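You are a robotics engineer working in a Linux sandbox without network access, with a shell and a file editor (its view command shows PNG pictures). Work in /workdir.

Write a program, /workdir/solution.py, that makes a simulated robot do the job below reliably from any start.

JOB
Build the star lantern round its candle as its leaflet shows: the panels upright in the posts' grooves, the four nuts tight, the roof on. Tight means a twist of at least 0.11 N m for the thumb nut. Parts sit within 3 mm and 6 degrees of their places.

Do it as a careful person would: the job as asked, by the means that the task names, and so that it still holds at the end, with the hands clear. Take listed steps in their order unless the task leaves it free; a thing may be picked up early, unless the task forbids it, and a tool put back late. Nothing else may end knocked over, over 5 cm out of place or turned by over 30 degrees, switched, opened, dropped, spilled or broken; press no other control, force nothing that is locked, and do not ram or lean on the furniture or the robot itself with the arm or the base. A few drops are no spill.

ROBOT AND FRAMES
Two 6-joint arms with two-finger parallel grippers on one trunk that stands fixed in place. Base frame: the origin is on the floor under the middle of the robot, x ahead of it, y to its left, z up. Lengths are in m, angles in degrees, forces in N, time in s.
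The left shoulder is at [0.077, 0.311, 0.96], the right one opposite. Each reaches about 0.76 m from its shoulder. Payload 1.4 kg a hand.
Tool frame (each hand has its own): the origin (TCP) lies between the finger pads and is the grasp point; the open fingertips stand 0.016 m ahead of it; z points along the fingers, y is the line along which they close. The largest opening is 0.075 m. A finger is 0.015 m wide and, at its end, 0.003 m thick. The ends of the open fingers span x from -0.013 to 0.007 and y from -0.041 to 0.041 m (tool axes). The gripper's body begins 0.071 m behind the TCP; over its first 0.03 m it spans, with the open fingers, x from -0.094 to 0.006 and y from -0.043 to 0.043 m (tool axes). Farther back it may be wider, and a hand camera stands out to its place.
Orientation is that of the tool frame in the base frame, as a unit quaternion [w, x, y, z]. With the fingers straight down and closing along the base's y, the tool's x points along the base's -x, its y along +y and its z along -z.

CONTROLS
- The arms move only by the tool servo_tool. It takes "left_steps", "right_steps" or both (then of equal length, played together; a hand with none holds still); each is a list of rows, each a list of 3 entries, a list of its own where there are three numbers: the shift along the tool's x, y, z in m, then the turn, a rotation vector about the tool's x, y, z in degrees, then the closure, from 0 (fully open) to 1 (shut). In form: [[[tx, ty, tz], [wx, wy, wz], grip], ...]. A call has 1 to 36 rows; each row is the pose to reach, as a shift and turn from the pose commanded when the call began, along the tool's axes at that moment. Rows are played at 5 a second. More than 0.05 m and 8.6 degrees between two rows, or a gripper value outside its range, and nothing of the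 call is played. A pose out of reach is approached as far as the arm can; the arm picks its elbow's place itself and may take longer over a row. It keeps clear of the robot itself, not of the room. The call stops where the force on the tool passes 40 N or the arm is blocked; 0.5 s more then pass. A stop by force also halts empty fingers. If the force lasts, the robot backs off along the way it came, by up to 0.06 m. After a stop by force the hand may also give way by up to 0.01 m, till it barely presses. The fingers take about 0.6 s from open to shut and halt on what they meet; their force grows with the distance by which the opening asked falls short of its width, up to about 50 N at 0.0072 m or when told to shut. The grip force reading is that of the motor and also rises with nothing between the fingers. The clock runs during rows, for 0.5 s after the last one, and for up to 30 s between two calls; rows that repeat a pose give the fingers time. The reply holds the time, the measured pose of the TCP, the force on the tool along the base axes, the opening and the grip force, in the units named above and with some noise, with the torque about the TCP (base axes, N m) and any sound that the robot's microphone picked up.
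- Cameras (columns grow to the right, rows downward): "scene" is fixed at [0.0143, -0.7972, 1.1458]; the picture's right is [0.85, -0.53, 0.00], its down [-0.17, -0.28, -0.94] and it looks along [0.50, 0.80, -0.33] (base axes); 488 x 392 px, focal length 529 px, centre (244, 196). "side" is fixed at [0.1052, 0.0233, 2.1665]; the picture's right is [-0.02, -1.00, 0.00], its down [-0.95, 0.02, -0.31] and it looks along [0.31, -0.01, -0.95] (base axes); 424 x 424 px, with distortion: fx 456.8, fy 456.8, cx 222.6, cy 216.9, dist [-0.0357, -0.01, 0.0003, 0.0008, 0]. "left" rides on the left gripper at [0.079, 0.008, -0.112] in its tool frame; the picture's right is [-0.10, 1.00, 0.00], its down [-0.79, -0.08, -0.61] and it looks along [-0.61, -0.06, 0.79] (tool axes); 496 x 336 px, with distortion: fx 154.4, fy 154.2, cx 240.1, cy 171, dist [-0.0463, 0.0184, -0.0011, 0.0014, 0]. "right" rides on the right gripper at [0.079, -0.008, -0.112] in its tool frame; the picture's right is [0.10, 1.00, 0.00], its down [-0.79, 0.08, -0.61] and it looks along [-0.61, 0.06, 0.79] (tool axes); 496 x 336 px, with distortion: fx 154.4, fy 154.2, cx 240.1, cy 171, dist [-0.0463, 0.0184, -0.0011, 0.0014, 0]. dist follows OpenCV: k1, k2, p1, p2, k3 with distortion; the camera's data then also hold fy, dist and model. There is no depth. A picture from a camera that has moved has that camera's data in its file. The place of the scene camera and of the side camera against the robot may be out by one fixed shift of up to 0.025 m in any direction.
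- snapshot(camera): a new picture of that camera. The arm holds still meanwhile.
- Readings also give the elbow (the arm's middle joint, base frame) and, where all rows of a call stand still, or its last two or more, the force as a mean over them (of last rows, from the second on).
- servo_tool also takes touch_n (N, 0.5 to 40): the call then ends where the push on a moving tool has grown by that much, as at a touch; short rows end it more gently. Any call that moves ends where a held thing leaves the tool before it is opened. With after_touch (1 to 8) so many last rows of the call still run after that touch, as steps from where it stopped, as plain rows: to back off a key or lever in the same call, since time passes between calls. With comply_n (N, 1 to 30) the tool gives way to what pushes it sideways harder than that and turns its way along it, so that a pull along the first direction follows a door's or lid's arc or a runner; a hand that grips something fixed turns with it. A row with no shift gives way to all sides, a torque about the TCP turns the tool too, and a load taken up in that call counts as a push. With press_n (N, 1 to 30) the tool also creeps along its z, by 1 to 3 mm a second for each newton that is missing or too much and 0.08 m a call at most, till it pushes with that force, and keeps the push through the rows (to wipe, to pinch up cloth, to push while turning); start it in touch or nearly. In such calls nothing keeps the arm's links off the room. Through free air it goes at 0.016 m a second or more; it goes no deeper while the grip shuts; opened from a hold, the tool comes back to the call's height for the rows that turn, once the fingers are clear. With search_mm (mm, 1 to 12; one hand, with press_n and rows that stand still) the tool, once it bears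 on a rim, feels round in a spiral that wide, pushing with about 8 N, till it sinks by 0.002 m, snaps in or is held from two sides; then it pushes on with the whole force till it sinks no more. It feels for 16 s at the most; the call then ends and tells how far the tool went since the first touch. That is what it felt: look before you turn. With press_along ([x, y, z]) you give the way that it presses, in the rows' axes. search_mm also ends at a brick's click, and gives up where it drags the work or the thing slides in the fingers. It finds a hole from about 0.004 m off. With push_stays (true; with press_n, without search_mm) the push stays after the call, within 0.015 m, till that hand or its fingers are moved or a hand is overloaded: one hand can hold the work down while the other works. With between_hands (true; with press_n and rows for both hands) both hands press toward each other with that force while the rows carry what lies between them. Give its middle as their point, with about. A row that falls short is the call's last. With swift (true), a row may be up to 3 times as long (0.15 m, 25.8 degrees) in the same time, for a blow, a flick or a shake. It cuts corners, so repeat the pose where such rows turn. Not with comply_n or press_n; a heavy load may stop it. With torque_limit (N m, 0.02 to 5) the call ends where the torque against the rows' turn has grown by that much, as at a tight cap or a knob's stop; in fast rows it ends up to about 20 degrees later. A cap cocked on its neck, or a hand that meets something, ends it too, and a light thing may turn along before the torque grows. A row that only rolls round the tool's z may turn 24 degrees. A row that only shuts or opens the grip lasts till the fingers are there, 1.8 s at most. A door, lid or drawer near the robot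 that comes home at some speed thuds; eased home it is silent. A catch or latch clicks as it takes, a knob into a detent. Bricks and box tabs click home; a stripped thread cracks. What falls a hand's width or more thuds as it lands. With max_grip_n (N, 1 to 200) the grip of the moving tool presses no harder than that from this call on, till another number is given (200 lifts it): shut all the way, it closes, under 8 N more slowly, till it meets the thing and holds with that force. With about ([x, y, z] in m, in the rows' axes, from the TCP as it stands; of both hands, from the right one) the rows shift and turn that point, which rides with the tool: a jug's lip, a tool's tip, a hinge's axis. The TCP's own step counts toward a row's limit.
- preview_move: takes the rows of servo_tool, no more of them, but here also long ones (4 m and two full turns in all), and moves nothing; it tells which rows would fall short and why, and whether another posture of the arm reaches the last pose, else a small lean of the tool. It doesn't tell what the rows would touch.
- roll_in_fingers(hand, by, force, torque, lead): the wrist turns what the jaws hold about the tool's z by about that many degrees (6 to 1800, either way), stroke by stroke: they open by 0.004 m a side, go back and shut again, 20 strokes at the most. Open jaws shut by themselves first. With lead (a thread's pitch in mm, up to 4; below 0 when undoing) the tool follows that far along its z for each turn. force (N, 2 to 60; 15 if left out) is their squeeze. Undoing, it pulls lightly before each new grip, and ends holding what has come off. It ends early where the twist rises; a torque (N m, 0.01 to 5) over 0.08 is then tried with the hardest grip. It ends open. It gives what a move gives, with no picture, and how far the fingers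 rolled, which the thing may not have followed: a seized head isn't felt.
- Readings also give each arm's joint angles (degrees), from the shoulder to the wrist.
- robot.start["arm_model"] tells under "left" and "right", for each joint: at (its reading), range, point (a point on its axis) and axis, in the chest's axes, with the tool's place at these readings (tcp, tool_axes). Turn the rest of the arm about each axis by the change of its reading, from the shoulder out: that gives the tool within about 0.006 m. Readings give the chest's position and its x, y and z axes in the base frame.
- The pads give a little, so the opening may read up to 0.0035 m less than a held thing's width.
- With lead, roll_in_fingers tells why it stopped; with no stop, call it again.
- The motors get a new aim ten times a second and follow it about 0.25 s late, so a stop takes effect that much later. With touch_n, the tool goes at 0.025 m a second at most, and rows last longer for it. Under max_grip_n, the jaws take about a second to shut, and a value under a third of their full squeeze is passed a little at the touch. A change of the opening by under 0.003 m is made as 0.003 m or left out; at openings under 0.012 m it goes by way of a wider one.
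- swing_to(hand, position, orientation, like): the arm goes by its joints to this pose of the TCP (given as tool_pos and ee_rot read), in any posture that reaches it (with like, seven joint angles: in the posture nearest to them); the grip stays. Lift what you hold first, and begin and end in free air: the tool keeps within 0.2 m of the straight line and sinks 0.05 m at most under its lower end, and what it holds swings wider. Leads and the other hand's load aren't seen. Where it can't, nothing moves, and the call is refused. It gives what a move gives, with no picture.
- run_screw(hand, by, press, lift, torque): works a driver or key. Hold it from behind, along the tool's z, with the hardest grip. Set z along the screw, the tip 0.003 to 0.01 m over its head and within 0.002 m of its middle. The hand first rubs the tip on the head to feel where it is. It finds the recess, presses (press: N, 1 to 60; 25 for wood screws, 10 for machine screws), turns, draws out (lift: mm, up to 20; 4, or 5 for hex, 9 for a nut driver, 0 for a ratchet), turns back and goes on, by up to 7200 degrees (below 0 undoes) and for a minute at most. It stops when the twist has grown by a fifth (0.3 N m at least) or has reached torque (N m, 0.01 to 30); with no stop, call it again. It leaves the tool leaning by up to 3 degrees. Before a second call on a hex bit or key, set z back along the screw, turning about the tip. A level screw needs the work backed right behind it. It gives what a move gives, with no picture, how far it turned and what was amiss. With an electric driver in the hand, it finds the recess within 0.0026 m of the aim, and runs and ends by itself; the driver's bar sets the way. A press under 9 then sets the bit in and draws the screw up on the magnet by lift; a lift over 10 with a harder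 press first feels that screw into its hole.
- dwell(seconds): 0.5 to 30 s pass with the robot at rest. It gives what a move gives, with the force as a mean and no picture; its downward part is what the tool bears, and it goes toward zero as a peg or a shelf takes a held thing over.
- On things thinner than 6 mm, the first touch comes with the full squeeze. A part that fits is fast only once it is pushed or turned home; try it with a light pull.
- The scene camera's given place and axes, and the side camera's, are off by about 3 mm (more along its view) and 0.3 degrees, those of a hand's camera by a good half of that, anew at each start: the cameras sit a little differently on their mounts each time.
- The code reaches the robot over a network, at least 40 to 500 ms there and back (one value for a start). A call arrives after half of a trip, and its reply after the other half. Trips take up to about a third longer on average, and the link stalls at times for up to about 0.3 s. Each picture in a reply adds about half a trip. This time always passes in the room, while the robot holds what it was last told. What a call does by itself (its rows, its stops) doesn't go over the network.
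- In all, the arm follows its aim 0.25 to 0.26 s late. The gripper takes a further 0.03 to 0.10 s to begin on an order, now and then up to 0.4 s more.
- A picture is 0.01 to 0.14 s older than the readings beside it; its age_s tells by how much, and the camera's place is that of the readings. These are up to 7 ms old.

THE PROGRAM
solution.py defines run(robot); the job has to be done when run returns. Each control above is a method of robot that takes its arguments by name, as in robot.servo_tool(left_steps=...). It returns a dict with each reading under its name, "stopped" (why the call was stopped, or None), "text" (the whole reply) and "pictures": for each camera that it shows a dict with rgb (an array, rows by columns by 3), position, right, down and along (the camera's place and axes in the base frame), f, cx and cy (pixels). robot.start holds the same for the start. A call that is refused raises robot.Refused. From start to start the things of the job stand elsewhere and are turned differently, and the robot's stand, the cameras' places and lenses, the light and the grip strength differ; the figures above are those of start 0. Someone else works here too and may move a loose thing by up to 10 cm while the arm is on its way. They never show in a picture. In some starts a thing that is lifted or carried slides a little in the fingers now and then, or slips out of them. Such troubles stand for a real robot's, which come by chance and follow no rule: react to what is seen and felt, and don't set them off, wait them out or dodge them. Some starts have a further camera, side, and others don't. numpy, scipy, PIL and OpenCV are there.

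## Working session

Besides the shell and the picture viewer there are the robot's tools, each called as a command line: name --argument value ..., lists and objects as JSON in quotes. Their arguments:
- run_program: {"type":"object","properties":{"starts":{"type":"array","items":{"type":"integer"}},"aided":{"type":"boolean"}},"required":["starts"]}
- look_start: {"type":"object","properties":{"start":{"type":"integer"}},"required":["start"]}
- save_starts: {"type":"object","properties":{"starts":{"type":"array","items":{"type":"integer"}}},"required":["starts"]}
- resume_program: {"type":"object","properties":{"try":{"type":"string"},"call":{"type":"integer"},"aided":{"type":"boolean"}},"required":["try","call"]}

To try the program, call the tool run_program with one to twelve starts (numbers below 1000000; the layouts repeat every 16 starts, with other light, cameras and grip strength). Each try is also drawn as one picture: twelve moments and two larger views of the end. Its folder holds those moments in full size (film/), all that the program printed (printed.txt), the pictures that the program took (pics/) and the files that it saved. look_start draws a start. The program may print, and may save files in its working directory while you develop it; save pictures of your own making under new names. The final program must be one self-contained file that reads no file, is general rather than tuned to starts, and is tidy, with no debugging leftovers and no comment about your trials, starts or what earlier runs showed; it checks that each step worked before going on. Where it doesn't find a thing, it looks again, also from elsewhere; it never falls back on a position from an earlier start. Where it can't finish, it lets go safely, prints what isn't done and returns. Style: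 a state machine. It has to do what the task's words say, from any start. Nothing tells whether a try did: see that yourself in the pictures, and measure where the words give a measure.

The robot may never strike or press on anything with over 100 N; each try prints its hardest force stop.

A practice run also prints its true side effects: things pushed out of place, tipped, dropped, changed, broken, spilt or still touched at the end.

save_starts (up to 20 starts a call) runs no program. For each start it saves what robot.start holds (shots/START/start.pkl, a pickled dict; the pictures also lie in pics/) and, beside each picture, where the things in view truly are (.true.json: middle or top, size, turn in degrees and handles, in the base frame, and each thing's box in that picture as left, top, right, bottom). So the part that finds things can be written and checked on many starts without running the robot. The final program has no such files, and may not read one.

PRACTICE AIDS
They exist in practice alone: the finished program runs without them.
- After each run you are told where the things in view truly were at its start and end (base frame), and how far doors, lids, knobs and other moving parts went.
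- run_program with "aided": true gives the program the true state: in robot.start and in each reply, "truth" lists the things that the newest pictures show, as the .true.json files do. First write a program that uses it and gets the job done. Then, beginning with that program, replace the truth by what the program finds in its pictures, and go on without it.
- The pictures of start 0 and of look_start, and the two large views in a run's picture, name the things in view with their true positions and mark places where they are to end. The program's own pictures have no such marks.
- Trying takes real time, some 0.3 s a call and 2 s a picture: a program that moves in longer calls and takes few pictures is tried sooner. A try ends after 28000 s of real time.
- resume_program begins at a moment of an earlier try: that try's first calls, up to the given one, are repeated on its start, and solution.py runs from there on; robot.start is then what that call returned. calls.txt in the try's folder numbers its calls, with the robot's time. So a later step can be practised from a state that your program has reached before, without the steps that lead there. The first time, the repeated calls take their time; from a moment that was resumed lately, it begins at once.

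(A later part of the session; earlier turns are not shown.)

```bash
cd /workdir && cat tools/ed.py && ls /tmp/an && grep -h -A1 "^#.* release" runs/014_start*/out.txt | grep look | sed 's/.*goal/goal/' | awk '{print}' | sed 's/ yaw.*//' | sort -t: -k2 | head -120
```

```text
def sub(f,*pairs):
    import glob
    f=glob.glob(f"/workdir/src/{f}_*.py")[0] if len(f)==1 else f
    s=open(f).read()
    for a,b in pairs:
        assert s.count(a)==1,(f,a,s.count(a))
        s=s.replace(a,b)
    open(f,"w").write(s)
def cut(f,a,b,new):
    import glob
    f=glob.glob(f"/workdir/src/{f}_*.py")[0] if len(f)==1 else f
    s=open(f).read();i=s.index(a);j=s.index(b,i) if b else len(s)
    open(f,"w").write(s[:i]+new+s[j:])
a1.py
a2.py
a3.py
a4.py
a5.py
b1.py
b2.py
c1.py
c1a.txt
c1b.txt
e1.py
ed1.py
ed2.py
ed3.py
h1.py
h1_32.pkl
h1_39.pkl
h2.py
h3.py
h3_32.pkl
h3_39.pkl
h4.py
jr.pkl
k1.py
q1.pkl
q1.py
q2.pkl
q2.py
r1.py
r2.py
r3.py
r4.py
r5.py
s1.py
s2.py
s2_32.pkl
s2_40.pkl
s3.py
w1.pkl
w1.py
w2.py
   look#476 lr
   look#605 lr
goal[-0.8 -2.0 0.8 0.0 -0.1 -0.3] m[0.37 0.84] T:base[355 8 807]
goal[-3.6 0.3 0.4 -0.3 -0.1 -0.5] m[0.35 0.87] T:base[361 13 807]
goal[-1.9 -0.2 0.6 0.1 -0.2 0.2] m[0.32 0.88] T:base[362 56 807]
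goal[5.1 3.3 0.7 0.1 0.0 0.2] m[0.40 0.87] T:base[363 26 807]
goal[0.1 0.1 0.4 0.1 -0.1 0.0] m[0.42 0.92] T:base[365 12 807]
goal[-1.2 1.1 0.5 0.0 -0.0 0.1] m[0.39 0.87] T:base[365 56 807]
goal[2.0 0.0 0.9 -0.1 -0.1 0.2] m[0.46 0.92] T:base[367 72 807]
goal[0.2 -0.8 0.3 0.1 0.1 -0.2] m[0.37 0.88] T:base[370 73 807]
goal[7.6 -4.9 0.9 0.0 0.1 -0.3] m[0.44 0.91] T:base[374 50 807]
goal[1.9 1.7 1.5 0.0 -0.1 -0.1] m[0.46 0.92] T:base[387 104 807]
goal[-1.1 0.3 0.3 0.0 -0.1 -0.3] m[0.28 0.89] T:base[411 114 807]
goal[-1.0 -1.2 -0.7 0.1 0.1 0.1] m[0.25 0.79] T:base[413 122 807]
goal[1.2 -3.6 0.7 -0.2 0.1 -0.3] m[0.43 0.90] T:base[416 121 807]
goal[4.1 1.7 0.2 0.0 -0.1 0.1] m[0.42 0.92] T:base[418 119 807]
goal[2.5 -4.3 0.9 0.2 0.4 -0.2] m[0.35 0.90] T:base[418 120 807]
goal[5.5 0.9 2.3 0.0 0.3 0.1] m[0.42 0.90] T:base[421 127 807]
goal[6.8 -15.6 1.5 -0.2 -0.1 -0.6] m[0.38 0.85] T:base[428 130 807]
goal[-0.8 4.9 -7.8 15.8 8.0 -0.0] m[0.31 0.51] T:candle[322 -17 785]
goal[0.5 0.2 -0.4 -0.0 0.3 -0.0] m[0.60 0.86] T:candle[385 369 769]
goal[0.3 -1.3 -0.3 -1.4 0.2 -0.1] m[0.56 0.70] T:candle[389 217 769]
goal[0.1 -0.0 0.1 0.2 -0.4 -0.0] m[0.49 0.66] T:candle[391 316 769]
goal[2.7 1.9 1.4 -0.7 -0.2 0.1] m[0.41 0.70] T:candle[423 254 769]
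goal[1.1 -0.4 -1.3 -2.4 -1.0 0.0] m[0.24 0.38] T:cup[321 -18 770]
goal[1.5 -0.3 0.1 -1.6 0.5 -0.2] m[0.41 0.70] T:cup[335 189 757]
goal[-0.1 -0.9 -0.1 -3.2 0.7 0.3] m[0.29 0.29] T:cup[365 56 771]
goal[2.0 -0.9 1.0 -0.8 -0.3 -0.0] m[0.33 0.55] T:cup[386 264 757]
goal[-0.1 -0.2 -0.4 0.0 0.1 -0.3] m[0.42 0.84] T:frame[362 56 852]
goal[-0.4 0.5 -0.2 0.1 0.0 0.1] m[0.48 0.92] T:frame[370 74 852]
goal[-0.4 -1.0 -0.4 -0.2 -0.0 0.1] m[0.43 0.76] T:frame[387 102 852]
goal[0.6 -0.8 -0.6 0.1 -0.4 -0.0] m[0.41 0.91] T:frame[413 121 852]
goal[0.2 -0.0 -1.5 -0.1 0.4 0.0] m[0.56 0.93] T:frame[416 120 852]
goal[-0.9 -1.0 -0.8 0.1 0.2 -0.1] m[0.50 0.91] T:frame[417 118 852]
goal[0.4 0.6 -0.5 0.3 -0.1 0.3] m[0.45 0.90] T:frame[429 131 852]
goal[-0.0 -0.0 -4.3 0.0 0.0 0.0] m[0.00 0.00] T:nut?
goal[-0.0 -0.2 -7.4 0.1 0.1 -0.0] m[0.12 0.22] T:nut?
goal[-0.4 0.2 -6.2 -0.2 0.2 -0.0] m[0.46 0.78] T:nut?
goal[-0.5 -0.4 -2.8 0.4 -0.3 -0.1] m[0.38 0.81] T:nut?
goal[-0.8 -0.1 -4.9 0.2 0.6 -0.0] m[0.50 0.75] T:nut?
goal[-0.9 0.1 -6.5 -0.2 -0.9 -0.0] m[0.07 0.26] T:nut?
goal[0.2 -0.3 0.6 -0.5 -1.6 -0.3] m[0.50 0.77] T:nut?
goal[0.5 0.3 0.1 -0.4 -1.1 0.1] m[0.50 0.79] T:nut?
goal[0.9 0.3 0.2 0.0 -0.8 0.1] m[0.53 0.76] T:nut?
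goal[1.3 -0.3 0.8 -0.1 -1.2 -0.1] m[0.61 0.75] T:nut?
goal[0.0 -1.1 0.1 -0.7 -0.6 -0.1] m[0.48 0.77] T:nut[220 29 757]
goal[0.1 0.2 -3.5 -0.7 -1.3 -0.1] m[0.64 0.79] T:nut[310 51 868]
goal[-0.3 0.3 -2.7 0.2 -1.0 0.2] m[0.38 0.79] T:nut[319 14 868]
goal[-0.7 0.5 -0.1 -0.4 -2.4 -0.2] m[0.65 0.83] T:nut[319 170 757]
goal[0.9 0.0 -0.2 -0.9 -0.4 -0.0] m[0.60 0.80] T:nut[327 148 757]
goal[-0.6 0.5 -3.0 -0.6 -0.4 0.1] m[0.39 0.73] T:nut[328 117 867]
goal[2.7 -0.4 0.3 -0.0 -1.3 -0.3] m[0.56 0.79] T:nut[332 279 757]
goal[1.0 0.4 -0.6 -0.0 0.2 0.0] m[0.07 0.15] T:nut[347 124 861]
goal[0.2 0.0 -0.1 0.7 -1.0 0.1] m[0.60 0.79] T:nut[369 249 757]
goal[0.3 -2.3 1.2 -0.7 0.9 -0.3] m[0.41 0.77] T:nut[371 -8 757]
goal[-0.5 -0.6 0.6 0.5 -0.9 -0.2] m[0.55 0.80] T:nut[379 184 757]
goal[-0.4 0.3 -8.7 -0.2 0.0 0.0] m[0.12 0.40] T:nut[380 -46 864]
goal[2.3 2.9 1.1 -0.2 0.6 -0.0] m[0.59 0.75] T:nut[382 -12 757]
goal[-0.8 1.0 -2.0 -0.4 -0.2 0.2] m[0.54 0.77] T:nut[385 -130 757]
goal[2.5 0.1 -7.4 0.2 1.1 -0.1] m[0.38 0.69] T:nut[395 182 864]
goal[-0.3 -0.7 -9.2 0.8 -0.0 -0.0] m[0.43 0.74] T:nut[396 97 864]
goal[0.1 0.1 -7.0 -0.4 -0.1 -0.0] m[0.47 0.83] T:nut[432 46 864]
goal[-1.5 0.6 0.5 -0.3 1.3 -0.5] m[0.29 0.38] T:panel[323 55 807]
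goal[0.7 -1.9 0.7 -1.5 0.0 0.6] m[0.55 0.68] T:panel[364 98 807]
goal[-0.8 -0.1 1.1 0.2 0.6 0.1] m[0.42 0.42] T:panel[374 120 807]
goal[-2.4 -0.3 1.1 0.3 1.6 0.3] m[0.34 0.38] T:panel[376 118 807]
goal[0.4 -1.9 0.7 -0.5 0.3 -0.2] m[0.44 0.63] T:panel[407 57 807]
goal[1.4 -0.4 0.7 -0.6 -0.3 0.6] m[0.54 0.69] T:panel[417 163 807]
goal[1.1 -0.8 1.0 -0.7 -0.4 -0.1] m[0.47 0.70] T:panel[419 160 807]
goal[1.5 0.4 0.4 0.5 -0.5 0.0] m[0.56 0.68] T:panel[459 121 807]
goal[1.0 -1.4 0.5 -0.3 -0.2 -0.0] m[0.64 0.68] T:panel[461 119 807]
goal[-0.1 -0.3 -0.4 -0.1 -0.3 0.8] m[0.46 0.79] T:post[320 13 805]
goal[-0.3 0.1 -0.3 -0.2 0.0 -0.3] m[0.40 0.71] T:post[322 97 805]
goal[0.1 -0.2 -0.5 -0.3 -0.3 -0.1] m[0.51 0.80] T:post[324 13 805]
goal[-0.2 0.0 -0.2 -0.1 -0.0 0.0] m[0.43 0.72] T:post[329 117 805]
goal[0.3 0.6 -0.6 0.7 -0.4 0.3] m[0.52 0.69] T:post[330 88 805]
goal[0.1 -0.5 1.1 1.4 -0.4 0.7] m[0.46 0.78] T:post[368 73 805]
goal[-0.2 0.5 -0.6 0.5 0.0 -0.1] m[0.44 0.78] T:post[370 158 805]
goal[0.3 -0.4 -0.5 -0.0 -0.4 1.1] m[0.48 0.73] T:post[371 163 805]
goal[0.6 0.7 1.7 1.8 -2.7 0.0] m[0.54 0.80] T:post[372 13 808]
goal[0.4 1.5 -1.0 0.9 0.0 -0.5] m[0.45 0.73] T:post[374 79 805]
goal[0.5 -0.2 -2.0 0.1 -0.0 0.1] m[0.55 0.76] T:post[375 163 805]
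goal[0.3 -0.3 -0.6 -0.0 -0.0 0.5] m[0.45 0.77] T:post[376 161 805]
goal[0.1 -0.1 -0.8 0.2 -0.4 1.4] m[0.57 0.81] T:post[376 77 805]
goal[0.7 -0.4 -1.0 -0.0 -0.3 0.5] m[0.53 0.75] T:post[387 172 805]
goal[-0.4 0.3 0.3 0.2 -0.1 0.2] m[0.56 0.72] T:post[404 98 805]
goal[0.3 0.1 -0.5 0.2 -0.2 -0.9] m[0.52 0.78] T:post[406 99 805]
goal[0.1 -0.1 -0.4 0.3 -0.2 -0.2] m[0.54 0.77] T:post[407 15 805]
goal[0.2 -0.9 -0.0 -0.3 -0.4 -1.9] m[0.55 0.83] T:post[411 30 805]
goal[-0.2 -0.4 -0.3 0.0 0.0 0.2] m[0.59 0.75] T:post[445 118 805]
goal[-0.2 -0.9 -0.5 0.3 -0.2 -0.6] m[0.49 0.79] T:post[451 71 805]
goal[0.5 0.6 -0.5 0.6 -0.2 0.8] m[0.41 0.84] T:post[454 156 805]
goal[0.4 -0.6 -0.8 0.0 -0.3 -0.1] m[0.51 0.74] T:post[455 80 805]
goal[-0.4 -0.6 -0.7 -0.1 0.1 -0.2] m[0.54 0.76] T:post[458 163 805]
goal[0.3 -2.1 -0.9 -0.6 0.0 -1.3] m[0.52 0.80] T:post[458 78 805]
goal[0.4 0.1 -0.1 0.4 -0.2 1.0] m[0.58 0.76] T:post[460 161 805]
goal[0.0 1.2 -0.4 0.7 -0.1 -0.5] m[0.52 0.73] T:post[460 78 805]
goal[0.8 -0.3 -0.8 0.2 -0.5 -1.3] m[0.56 0.72] T:post[471 88 805]
goal[-0.8 0.9 1.0 0.1 -0.2 0.2] m[0.51 0.74] T:post[474 251 791]
goal[0.4 1.2 -0.1 0.1 -0.3 -0.8] m[0.50 0.75] T:post[587 93 791]
goal[-1.3 -1.6 1.7 -0.3 0.3 1.3] m[0.67 0.90] T:roof[327 -94 771]
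goal[-0.4 -1.0 2.4 -0.2 0.1 3.1] m[0.65 0.90] T:roof[328 -93 771]
goal[0.1 -1.2 1.0 -0.2 -0.1 0.7] m[0.54 0.93] T:roof[340 -187 771]
goal[-1.7 -0.2 0.0 -0.1 0.2 -0.9] m[0.56 0.90] T:roof[375 -336 771]
goal[0.4 -0.4 0.7 -0.6 0.2 -0.0] m[0.53 0.91] T:roof[376 80 871]
goal[-1.1 -0.2 -0.2 0.1 0.2 -0.8] m[0.59 0.90] T:roof[377 -335 771]
goal[-2.5 0.2 0.1 -0.3 0.2 -1.2] m[0.56 0.90] T:roof[379 -335 771]
goal[0.5 0.4 1.0 -0.0 -0.2 -0.2] m[0.41 0.88] T:roof[383 120 871]
goal[0.6 1.4 0.9 -0.7 -0.0 -0.0] m[0.50 0.89] T:roof[416 118 871]
goal[0.5 0.2 1.4 0.0 -0.1 0.2] m[0.46 0.90] T:roof[417 121 871]
```

```bash
cd /workdir && grep -h -E "hard#|fine|dwell|lim0" runs/014_start{44,34,32,47}/out.txt | cut -c1-170 | head -70; grep -l groove_votes /tmp/an/*.py; ls -t /tmp/an | head -20
```

```text
     hard#250 stop=None M[-0.03 0.02 -0.03] F[1 2 -0] roll-109.8 lag[-0.9 0.8 -3.1 -0.1 0.3 -0.2] gap16.3 grip58.9
     fine0#251 stop=None M[-0.01 -0.08 0.05] F[-2 -2 -0] roll-107.4 lag[-1.6 -0.2 -3.1 -0.0 0.5 0.4] gap16.2 grip59.0
     fine1#252 stop=None M[0.07 -0.01 -0.01] F[-2 -0 0] roll-104.0 lag[-1.6 0.4 -2.4 0.2 0.4 0.2] gap15.8 grip59.1
     fine2#253 stop=None M[0.10 -0.05 0.06] F[-2 -3 -0] roll-101.4 lag[-2.8 -0.3 -2.8 0.1 0.5 0.7] gap15.8 grip58.7
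     fine3#254 stop=None M[0.02 0.01 0.14] F[1 1 0] roll-98.3 lag[-3.7 0.3 -2.4 0.1 1.0 0.7] gap15.7 grip59.2
     fine4#256 stop=None M[0.07 -0.03 0.16] F[-1 -2 -0] roll-95.4 lag[-5.0 -0.1 -2.4 0.3 1.3 0.8] gap15.7 grip59.2
     fine5#257 stop=None M[0.06 0.02 0.12] F[-2 -1 -1] roll-92.3 lag[-7.4 0.8 -2.5 0.4 1.4 1.0] gap15.7 grip58.9
     fine6#258 stop=None M[0.03 0.01 0.11] F[-3 -1 0] roll-89.4 lag[-7.8 1.5 -2.2 0.2 1.5 1.3] gap15.7 grip59.5
     fine7#259 stop=None M[0.08 0.04 0.16] F[-3 -2 0] roll-86.7 lag[-7.7 1.8 -2.2 0.2 1.7 1.5] gap15.7 grip59.6
     fine8#261 stop=None M[0.05 0.02 0.13] F[-4 -1 -0] roll-83.8 lag[-8.1 2.2 -1.9 0.4 2.0 1.5] gap15.7 grip59.1
     fine9#262 stop=None M[0.05 -0.02 0.13] F[-4 -1 0] roll-80.6 lag[-8.1 1.5 -1.5 0.1 1.8 1.3] gap15.7 grip58.7
     fine10#263 stop=None M[0.07 0.02 0.20] F[-1 2 -0] roll-77.5 lag[-9.5 2.8 -1.4 0.4 2.1 1.3] gap15.7 grip59.2
     fine11#264 stop=None M[0.13 0.04 0.19] F[-4 -2 -1] roll-74.8 lag[-11.0 4.0 -1.4 0.6 2.4 1.7] gap15.7 grip58.9
     fine12#266 stop=None M[0.07 -0.03 0.18] F[-2 -1 0] roll-71.7 lag[-8.4 1.7 -1.8 0.1 1.6 1.4] gap15.7 grip58.8
     fine13#267 stop=None M[0.00 0.06 0.13] F[-3 -1 -0] roll-68.7 lag[-8.5 2.0 -1.6 0.2 1.6 1.3] gap15.7 grip59.6
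     fine14#268 stop=None M[0.05 -0.03 0.12] F[-3 -1 -1] roll-65.5 lag[-7.2 1.0 -1.9 0.1 1.1 1.0] gap15.7 grip59.4
     fine15#269 stop=None M[-0.07 0.08 0.04] F[-2 -1 -2] roll-62.7 lag[-6.4 0.4 -1.1 -0.2 1.0 1.0] gap15.7 grip59.3
     fine16#271 stop=None M[0.01 -0.09 0.11] F[-1 -0 -1] roll-59.3 lag[-5.5 0.2 -2.0 -0.2 1.0 0.5] gap15.7 grip59.0
     fine17#272 stop=None M[0.01 -0.05 0.11] F[-3 -1 -0] roll-57.2 lag[-6.1 1.3 -1.9 0.1 1.2 1.3] gap15.7 grip59.4
     fine18#273 stop=None M[0.02 -0.06 0.33] F[-2 -0 0] roll-55.0 lag[-7.6 2.4 -1.4 0.4 1.3 2.1] gap15.7 grip58.5
     fine19#274 stop=None M[0.07 -0.09 0.38] F[-4 -2 0] roll-52.5 lag[-9.1 3.4 -1.5 0.6 1.6 2.6] gap15.7 grip58.9
     fine20#276 stop=None M[0.10 -0.02 0.34] F[-2 1 -1] roll-49.0 lag[-10.3 6.9 -0.9 0.8 1.8 2.7] gap15.7 grip58.4
     fine21#277 stop=None M[0.05 -0.07 0.39] F[-5 -1 0] roll-47.1 lag[-11.2 7.0 -0.7 1.2 2.1 3.6] gap15.7 grip59.3
     hard#194 stop=None M[0.01 0.03 0.01] F[-0 0 0] roll-108.3 lag[0.3 -0.3 1.3 0.1 0.0 0.0] gap16.6 grip55.1
     fine0#195 stop=None M[0.03 0.04 0.07] F[-1 0 0] roll-105.9 lag[0.5 -0.5 1.3 -0.1 -0.3 0.7] gap16.3 grip54.5
     fine1#196 stop=None M[-0.03 -0.01 0.02] F[-2 1 0] roll-102.4 lag[0.6 -0.5 1.3 -0.1 -0.3 0.3] gap16.1 grip54.5
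     fine2#197 stop=None M[0.02 -0.03 0.06] F[-3 1 0] roll-99.3 lag[0.6 -0.5 1.3 -0.1 -0.3 0.2] gap15.8 grip55.0
     fine3#198 stop=None M[-0.03 -0.08 0.11] F[-3 2 -1] roll-96.8 lag[0.6 -0.8 1.4 -0.1 -0.2 0.8] gap15.6 grip55.0
     fine4#200 stop=None M[-0.07 -0.11 0.06] F[-2 2 -0] roll-93.4 lag[-0.4 -1.3 1.4 -0.2 -0.1 0.4] gap15.6 grip55.0
     fine5#201 stop=None M[0.04 -0.08 0.12] F[-4 2 0] roll-91.1 lag[-0.4 -1.6 1.4 -0.2 0.0 1.1] gap15.6 grip55.1
     fine6#202 stop=None M[-0.06 -0.05 0.12] F[-4 1 -0] roll-87.7 lag[0.0 -1.7 1.4 -0.2 -0.1 0.6] gap15.6 grip55.1
     fine7#203 stop=None M[-0.02 -0.10 0.04] F[-3 2 -0] roll-84.2 lag[-0.5 -1.5 1.4 -0.3 0.1 0.3] gap15.6 grip55.0
     fine8#205 stop=None M[0.00 -0.08 0.10] F[-3 2 -0] roll-81.4 lag[-0.2 -0.9 1.3 -0.2 0.0 0.5] gap15.6 grip55.6
     fine9#206 stop=None M[-0.02 -0.12 0.13] F[-4 1 -0] roll-78.7 lag[-0.3 -1.1 1.4 -0.3 0.2 0.8] gap15.6 grip54.8
     fine10#207 stop=None M[-0.01 -0.04 0.11] F[-2 -0 -0] roll-75.6 lag[-0.6 -0.4 1.3 -0.3 0.1 0.6] gap15.6 grip55.8
     fine11#208 stop=None M[-0.05 -0.09 0.07] F[-3 1 1] roll-72.6 lag[-0.6 -0.4 1.3 -0.2 0.2 0.6] gap15.6 grip54.9
     fine12#210 stop=None M[-0.06 -0.09 0.03] F[-5 2 1] roll-69.8 lag[-0.9 -0.3 1.4 -0.3 0.3 0.7] gap15.6 grip55.1
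     fine13#211 stop=None M[-0.09 -0.07 0.05] F[-2 2 1] roll-66.4 lag[-0.9 -0.1 1.5 -0.3 0.4 0.3] gap15.6 grip55.2
     fine14#212 stop=None M[-0.06 -0.07 0.09] F[-2 1 -1] roll-63.5 lag[-0.6 0.2 1.6 -0.2 0.5 0.3] gap15.6 grip54.4
     fine15#213 stop=None M[-0.08 -0.05 0.02] F[-4 2 -0] roll-60.7 lag[-0.7 0.8 1.5 -0.2 0.4 0.4] gap15.6 grip54.8
     fine16#215 stop=None M[-0.11 0.03 0.11] F[-3 2 -0] roll-58.7 lag[-0.5 0.8 1.5 -0.2 0.2 1.3] gap15.6 grip55.2
     fine17#216 stop=None M[-0.07 -0.07 0.05] F[-4 3 1] roll-55.1 lag[0.1 1.3 1.4 -0.2 0.3 0.6] gap15.6 grip55.0
     fine18#217 stop=None M[-0.04 0.11 0.10] F[2 -0 1] roll-52.8 lag[0.6 1.1 1.4 -0.0 0.1 1.2] gap15.6 grip54.8
     fine19#218 stop=None M[-0.09 -0.08 0.14] F[-0 1 -0] roll-50.0 lag[-0.9 0.8 1.3 -0.1 0.5 1.1] gap15.6 grip54.8
     fine20#220 stop=None M[-0.05 -0.05 0.20] F[-0 1 1] roll-47.2 lag[-1.1 1.1 1.3 -0.1 0.4 1.1] gap15.6 grip55.2
     fine21#221 stop=None M[-0.11 -0.03 0.16] F[-4 2 -0] roll-44.7 lag[-1.7 1.3 1.7 0.2 0.5 1.5] gap15.6 grip54.9
     hard#316 stop=None M[-0.05 -0.07 -0.01] F[0 0 0] roll-110.1 lag[-0.1 0.1 -0.6 0.1 0.2 0.1] gap16.0 grip49.9
     fine0#317 stop=None M[0.02 -0.04 0.07] F[-2 -0 -0] roll-107.8 lag[0.4 0.4 -0.4 -0.0 -0.1 0.9] gap16.0 grip50.1
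     fine1#318 stop=None M[-0.10 -0.06 0.08] F[-2 0 0] roll-104.7 lag[1.8 0.6 -0.0 0.4 -0.6 0.8] gap15.8 grip50.6
     fine2#319 stop=None M[-0.06 -0.10 0.11] F[-0 -1 -1] roll-102.0 lag[4.0 1.8 -0.2 0.6 -1.2 1.2] gap15.8 grip50.3
     fine3#320 stop=None M[-0.02 -0.08 0.08] F[-2 -0 0] roll-98.8 lag[5.2 2.0 0.3 0.8 -1.2 1.2] gap15.8 grip50.1
     fine4#322 stop=None M[0.07 -0.03 0.12] F[-0 -0 -0] roll-95.6 lag[8.0 2.5 -0.3 0.7 -1.6 1.0] gap15.8 grip50.1
     fine5#323 stop=None M[0.02 -0.07 0.13] F[1 -1 -0] roll-92.9 lag[8.8 1.6 -0.1 0.5 -1.8 1.3] gap15.8 grip49.7
     fine6#324 stop=None M[0.03 -0.07 0.04] F[-0 1 0] roll-89.5 lag[7.5 1.6 -0.3 0.3 -1.8 0.9] gap15.8 grip50.0
     fine7#325 stop=None M[-0.02 -0.12 0.16] F[-2 0 -0] roll-86.6 lag[7.7 0.9 -0.2 0.3 -2.0 1.0] gap15.8 grip49.3
     fine8#327 stop=None M[0.02 -0.09 0.19] F[-3 1 0] roll-84.4 lag[6.7 1.3 -0.2 0.1 -2.1 1.6] gap15.8 grip50.4
     fine9#328 stop=None M[-0.04 -0.12 0.11] F[-2 0 1] roll-81.2 lag[9.8 1.2 0.0 0.2 -2.2 1.3] gap15.8 grip49.7
     fine10#329 stop=None M[-0.07 -0.10 0.12] F[0 1 0] roll-78.5 lag[10.7 1.3 -0.1 0.3 -2.3 1.6] gap15.8 grip50.0
     fine11#330 stop=None M[-0.02 -0.11 0.19] F[-1 1 0] roll-75.3 lag[9.3 1.8 -0.0 0.2 -2.2 1.4] gap15.8 grip50.0
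     fine12#332 stop=None M[0.09 -0.11 0.07] F[-1 1 0] roll-72.2 lag[9.0 1.9 -0.4 0.1 -2.2 1.1] gap15.7 grip50.2
     fine13#333 stop=None M[-0.09 -0.10 0.12] F[-1 1 0] roll-70.2 lag[10.3 2.0 -0.3 0.2 -2.5 2.0] gap15.7 grip49.5
     fine14#334 stop=None M[-0.03 -0.17 0.17] F[-2 1 0] roll-67.4 lag[12.2 1.4 -0.4 0.0 -2.6 2.0] gap15.7 grip49.6
     fine15#335 stop=None M[-0.03 -0.17 0.19] F[-0 1 -0] roll-64.3 lag[13.1 1.4 -0.1 -0.0 -2.9 1.8] gap15.7 grip50.6
     fine16#337 stop=None M[-0.05 -0.18 0.16] F[0 2 0] roll-61.8 lag[13.6 1.7 -0.3 -0.2 -3.0 2.2] gap15.7 grip49.7
     fine17#338 stop=None M[-0.03 -0.17 0.21] F[1 1 -0] roll-59.1 lag[15.1 1.9 -0.0 -0.2 -3.3 2.3] gap15.7 grip49.9
     fine18#339 stop=None M[-0.02 -0.17 0.20] F[-1 1 1] roll-56.0 lag[15.3 1.8 0.0 -0.3 -3.5 2.1] gap15.7 grip49.9
     fine19#340 stop=None M[-0.05 -0.16 0.18] F[1 1 0] roll-53.4 lag[15.9 1.2 0.2 -0.5 -3.5 2.2] gap15.7 grip50.1
     fine20#342 stop=None M[-0.13 -0.22 0.21] F[-1 1 -0] roll-50.8 lag[16.2 0.5 0.3 -0.5 -3.5 2.2] gap15.7 grip49.9
     fine21#343 stop=None M[-0.05 -0.14 0.23] F[2 2 0] roll-48.3 lag[17.0 0.0 0.5 -0.6 -3.8 2.4] gap15.7 grip49.9
     hard#420 stop=None M[-0.04 -0.06 0.00] F[-1 0 -0] roll-109.9 lag[-0.8 0.1 -0.8 0.0 0.4 0.1] gap16.6 grip53.2
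/tmp/an/ed3.py
k1.py
h4.py
h3_39.pkl
h3_32.pkl
h3.py
h2.py
h1_39.pkl
h1_32.pkl
h1.py
ed3.py
w2.py
ed2.py
w1.pkl
w1.py
r5.py
r4.py
r3.py
ed1.py
s3.py
s2_40.pkl
```

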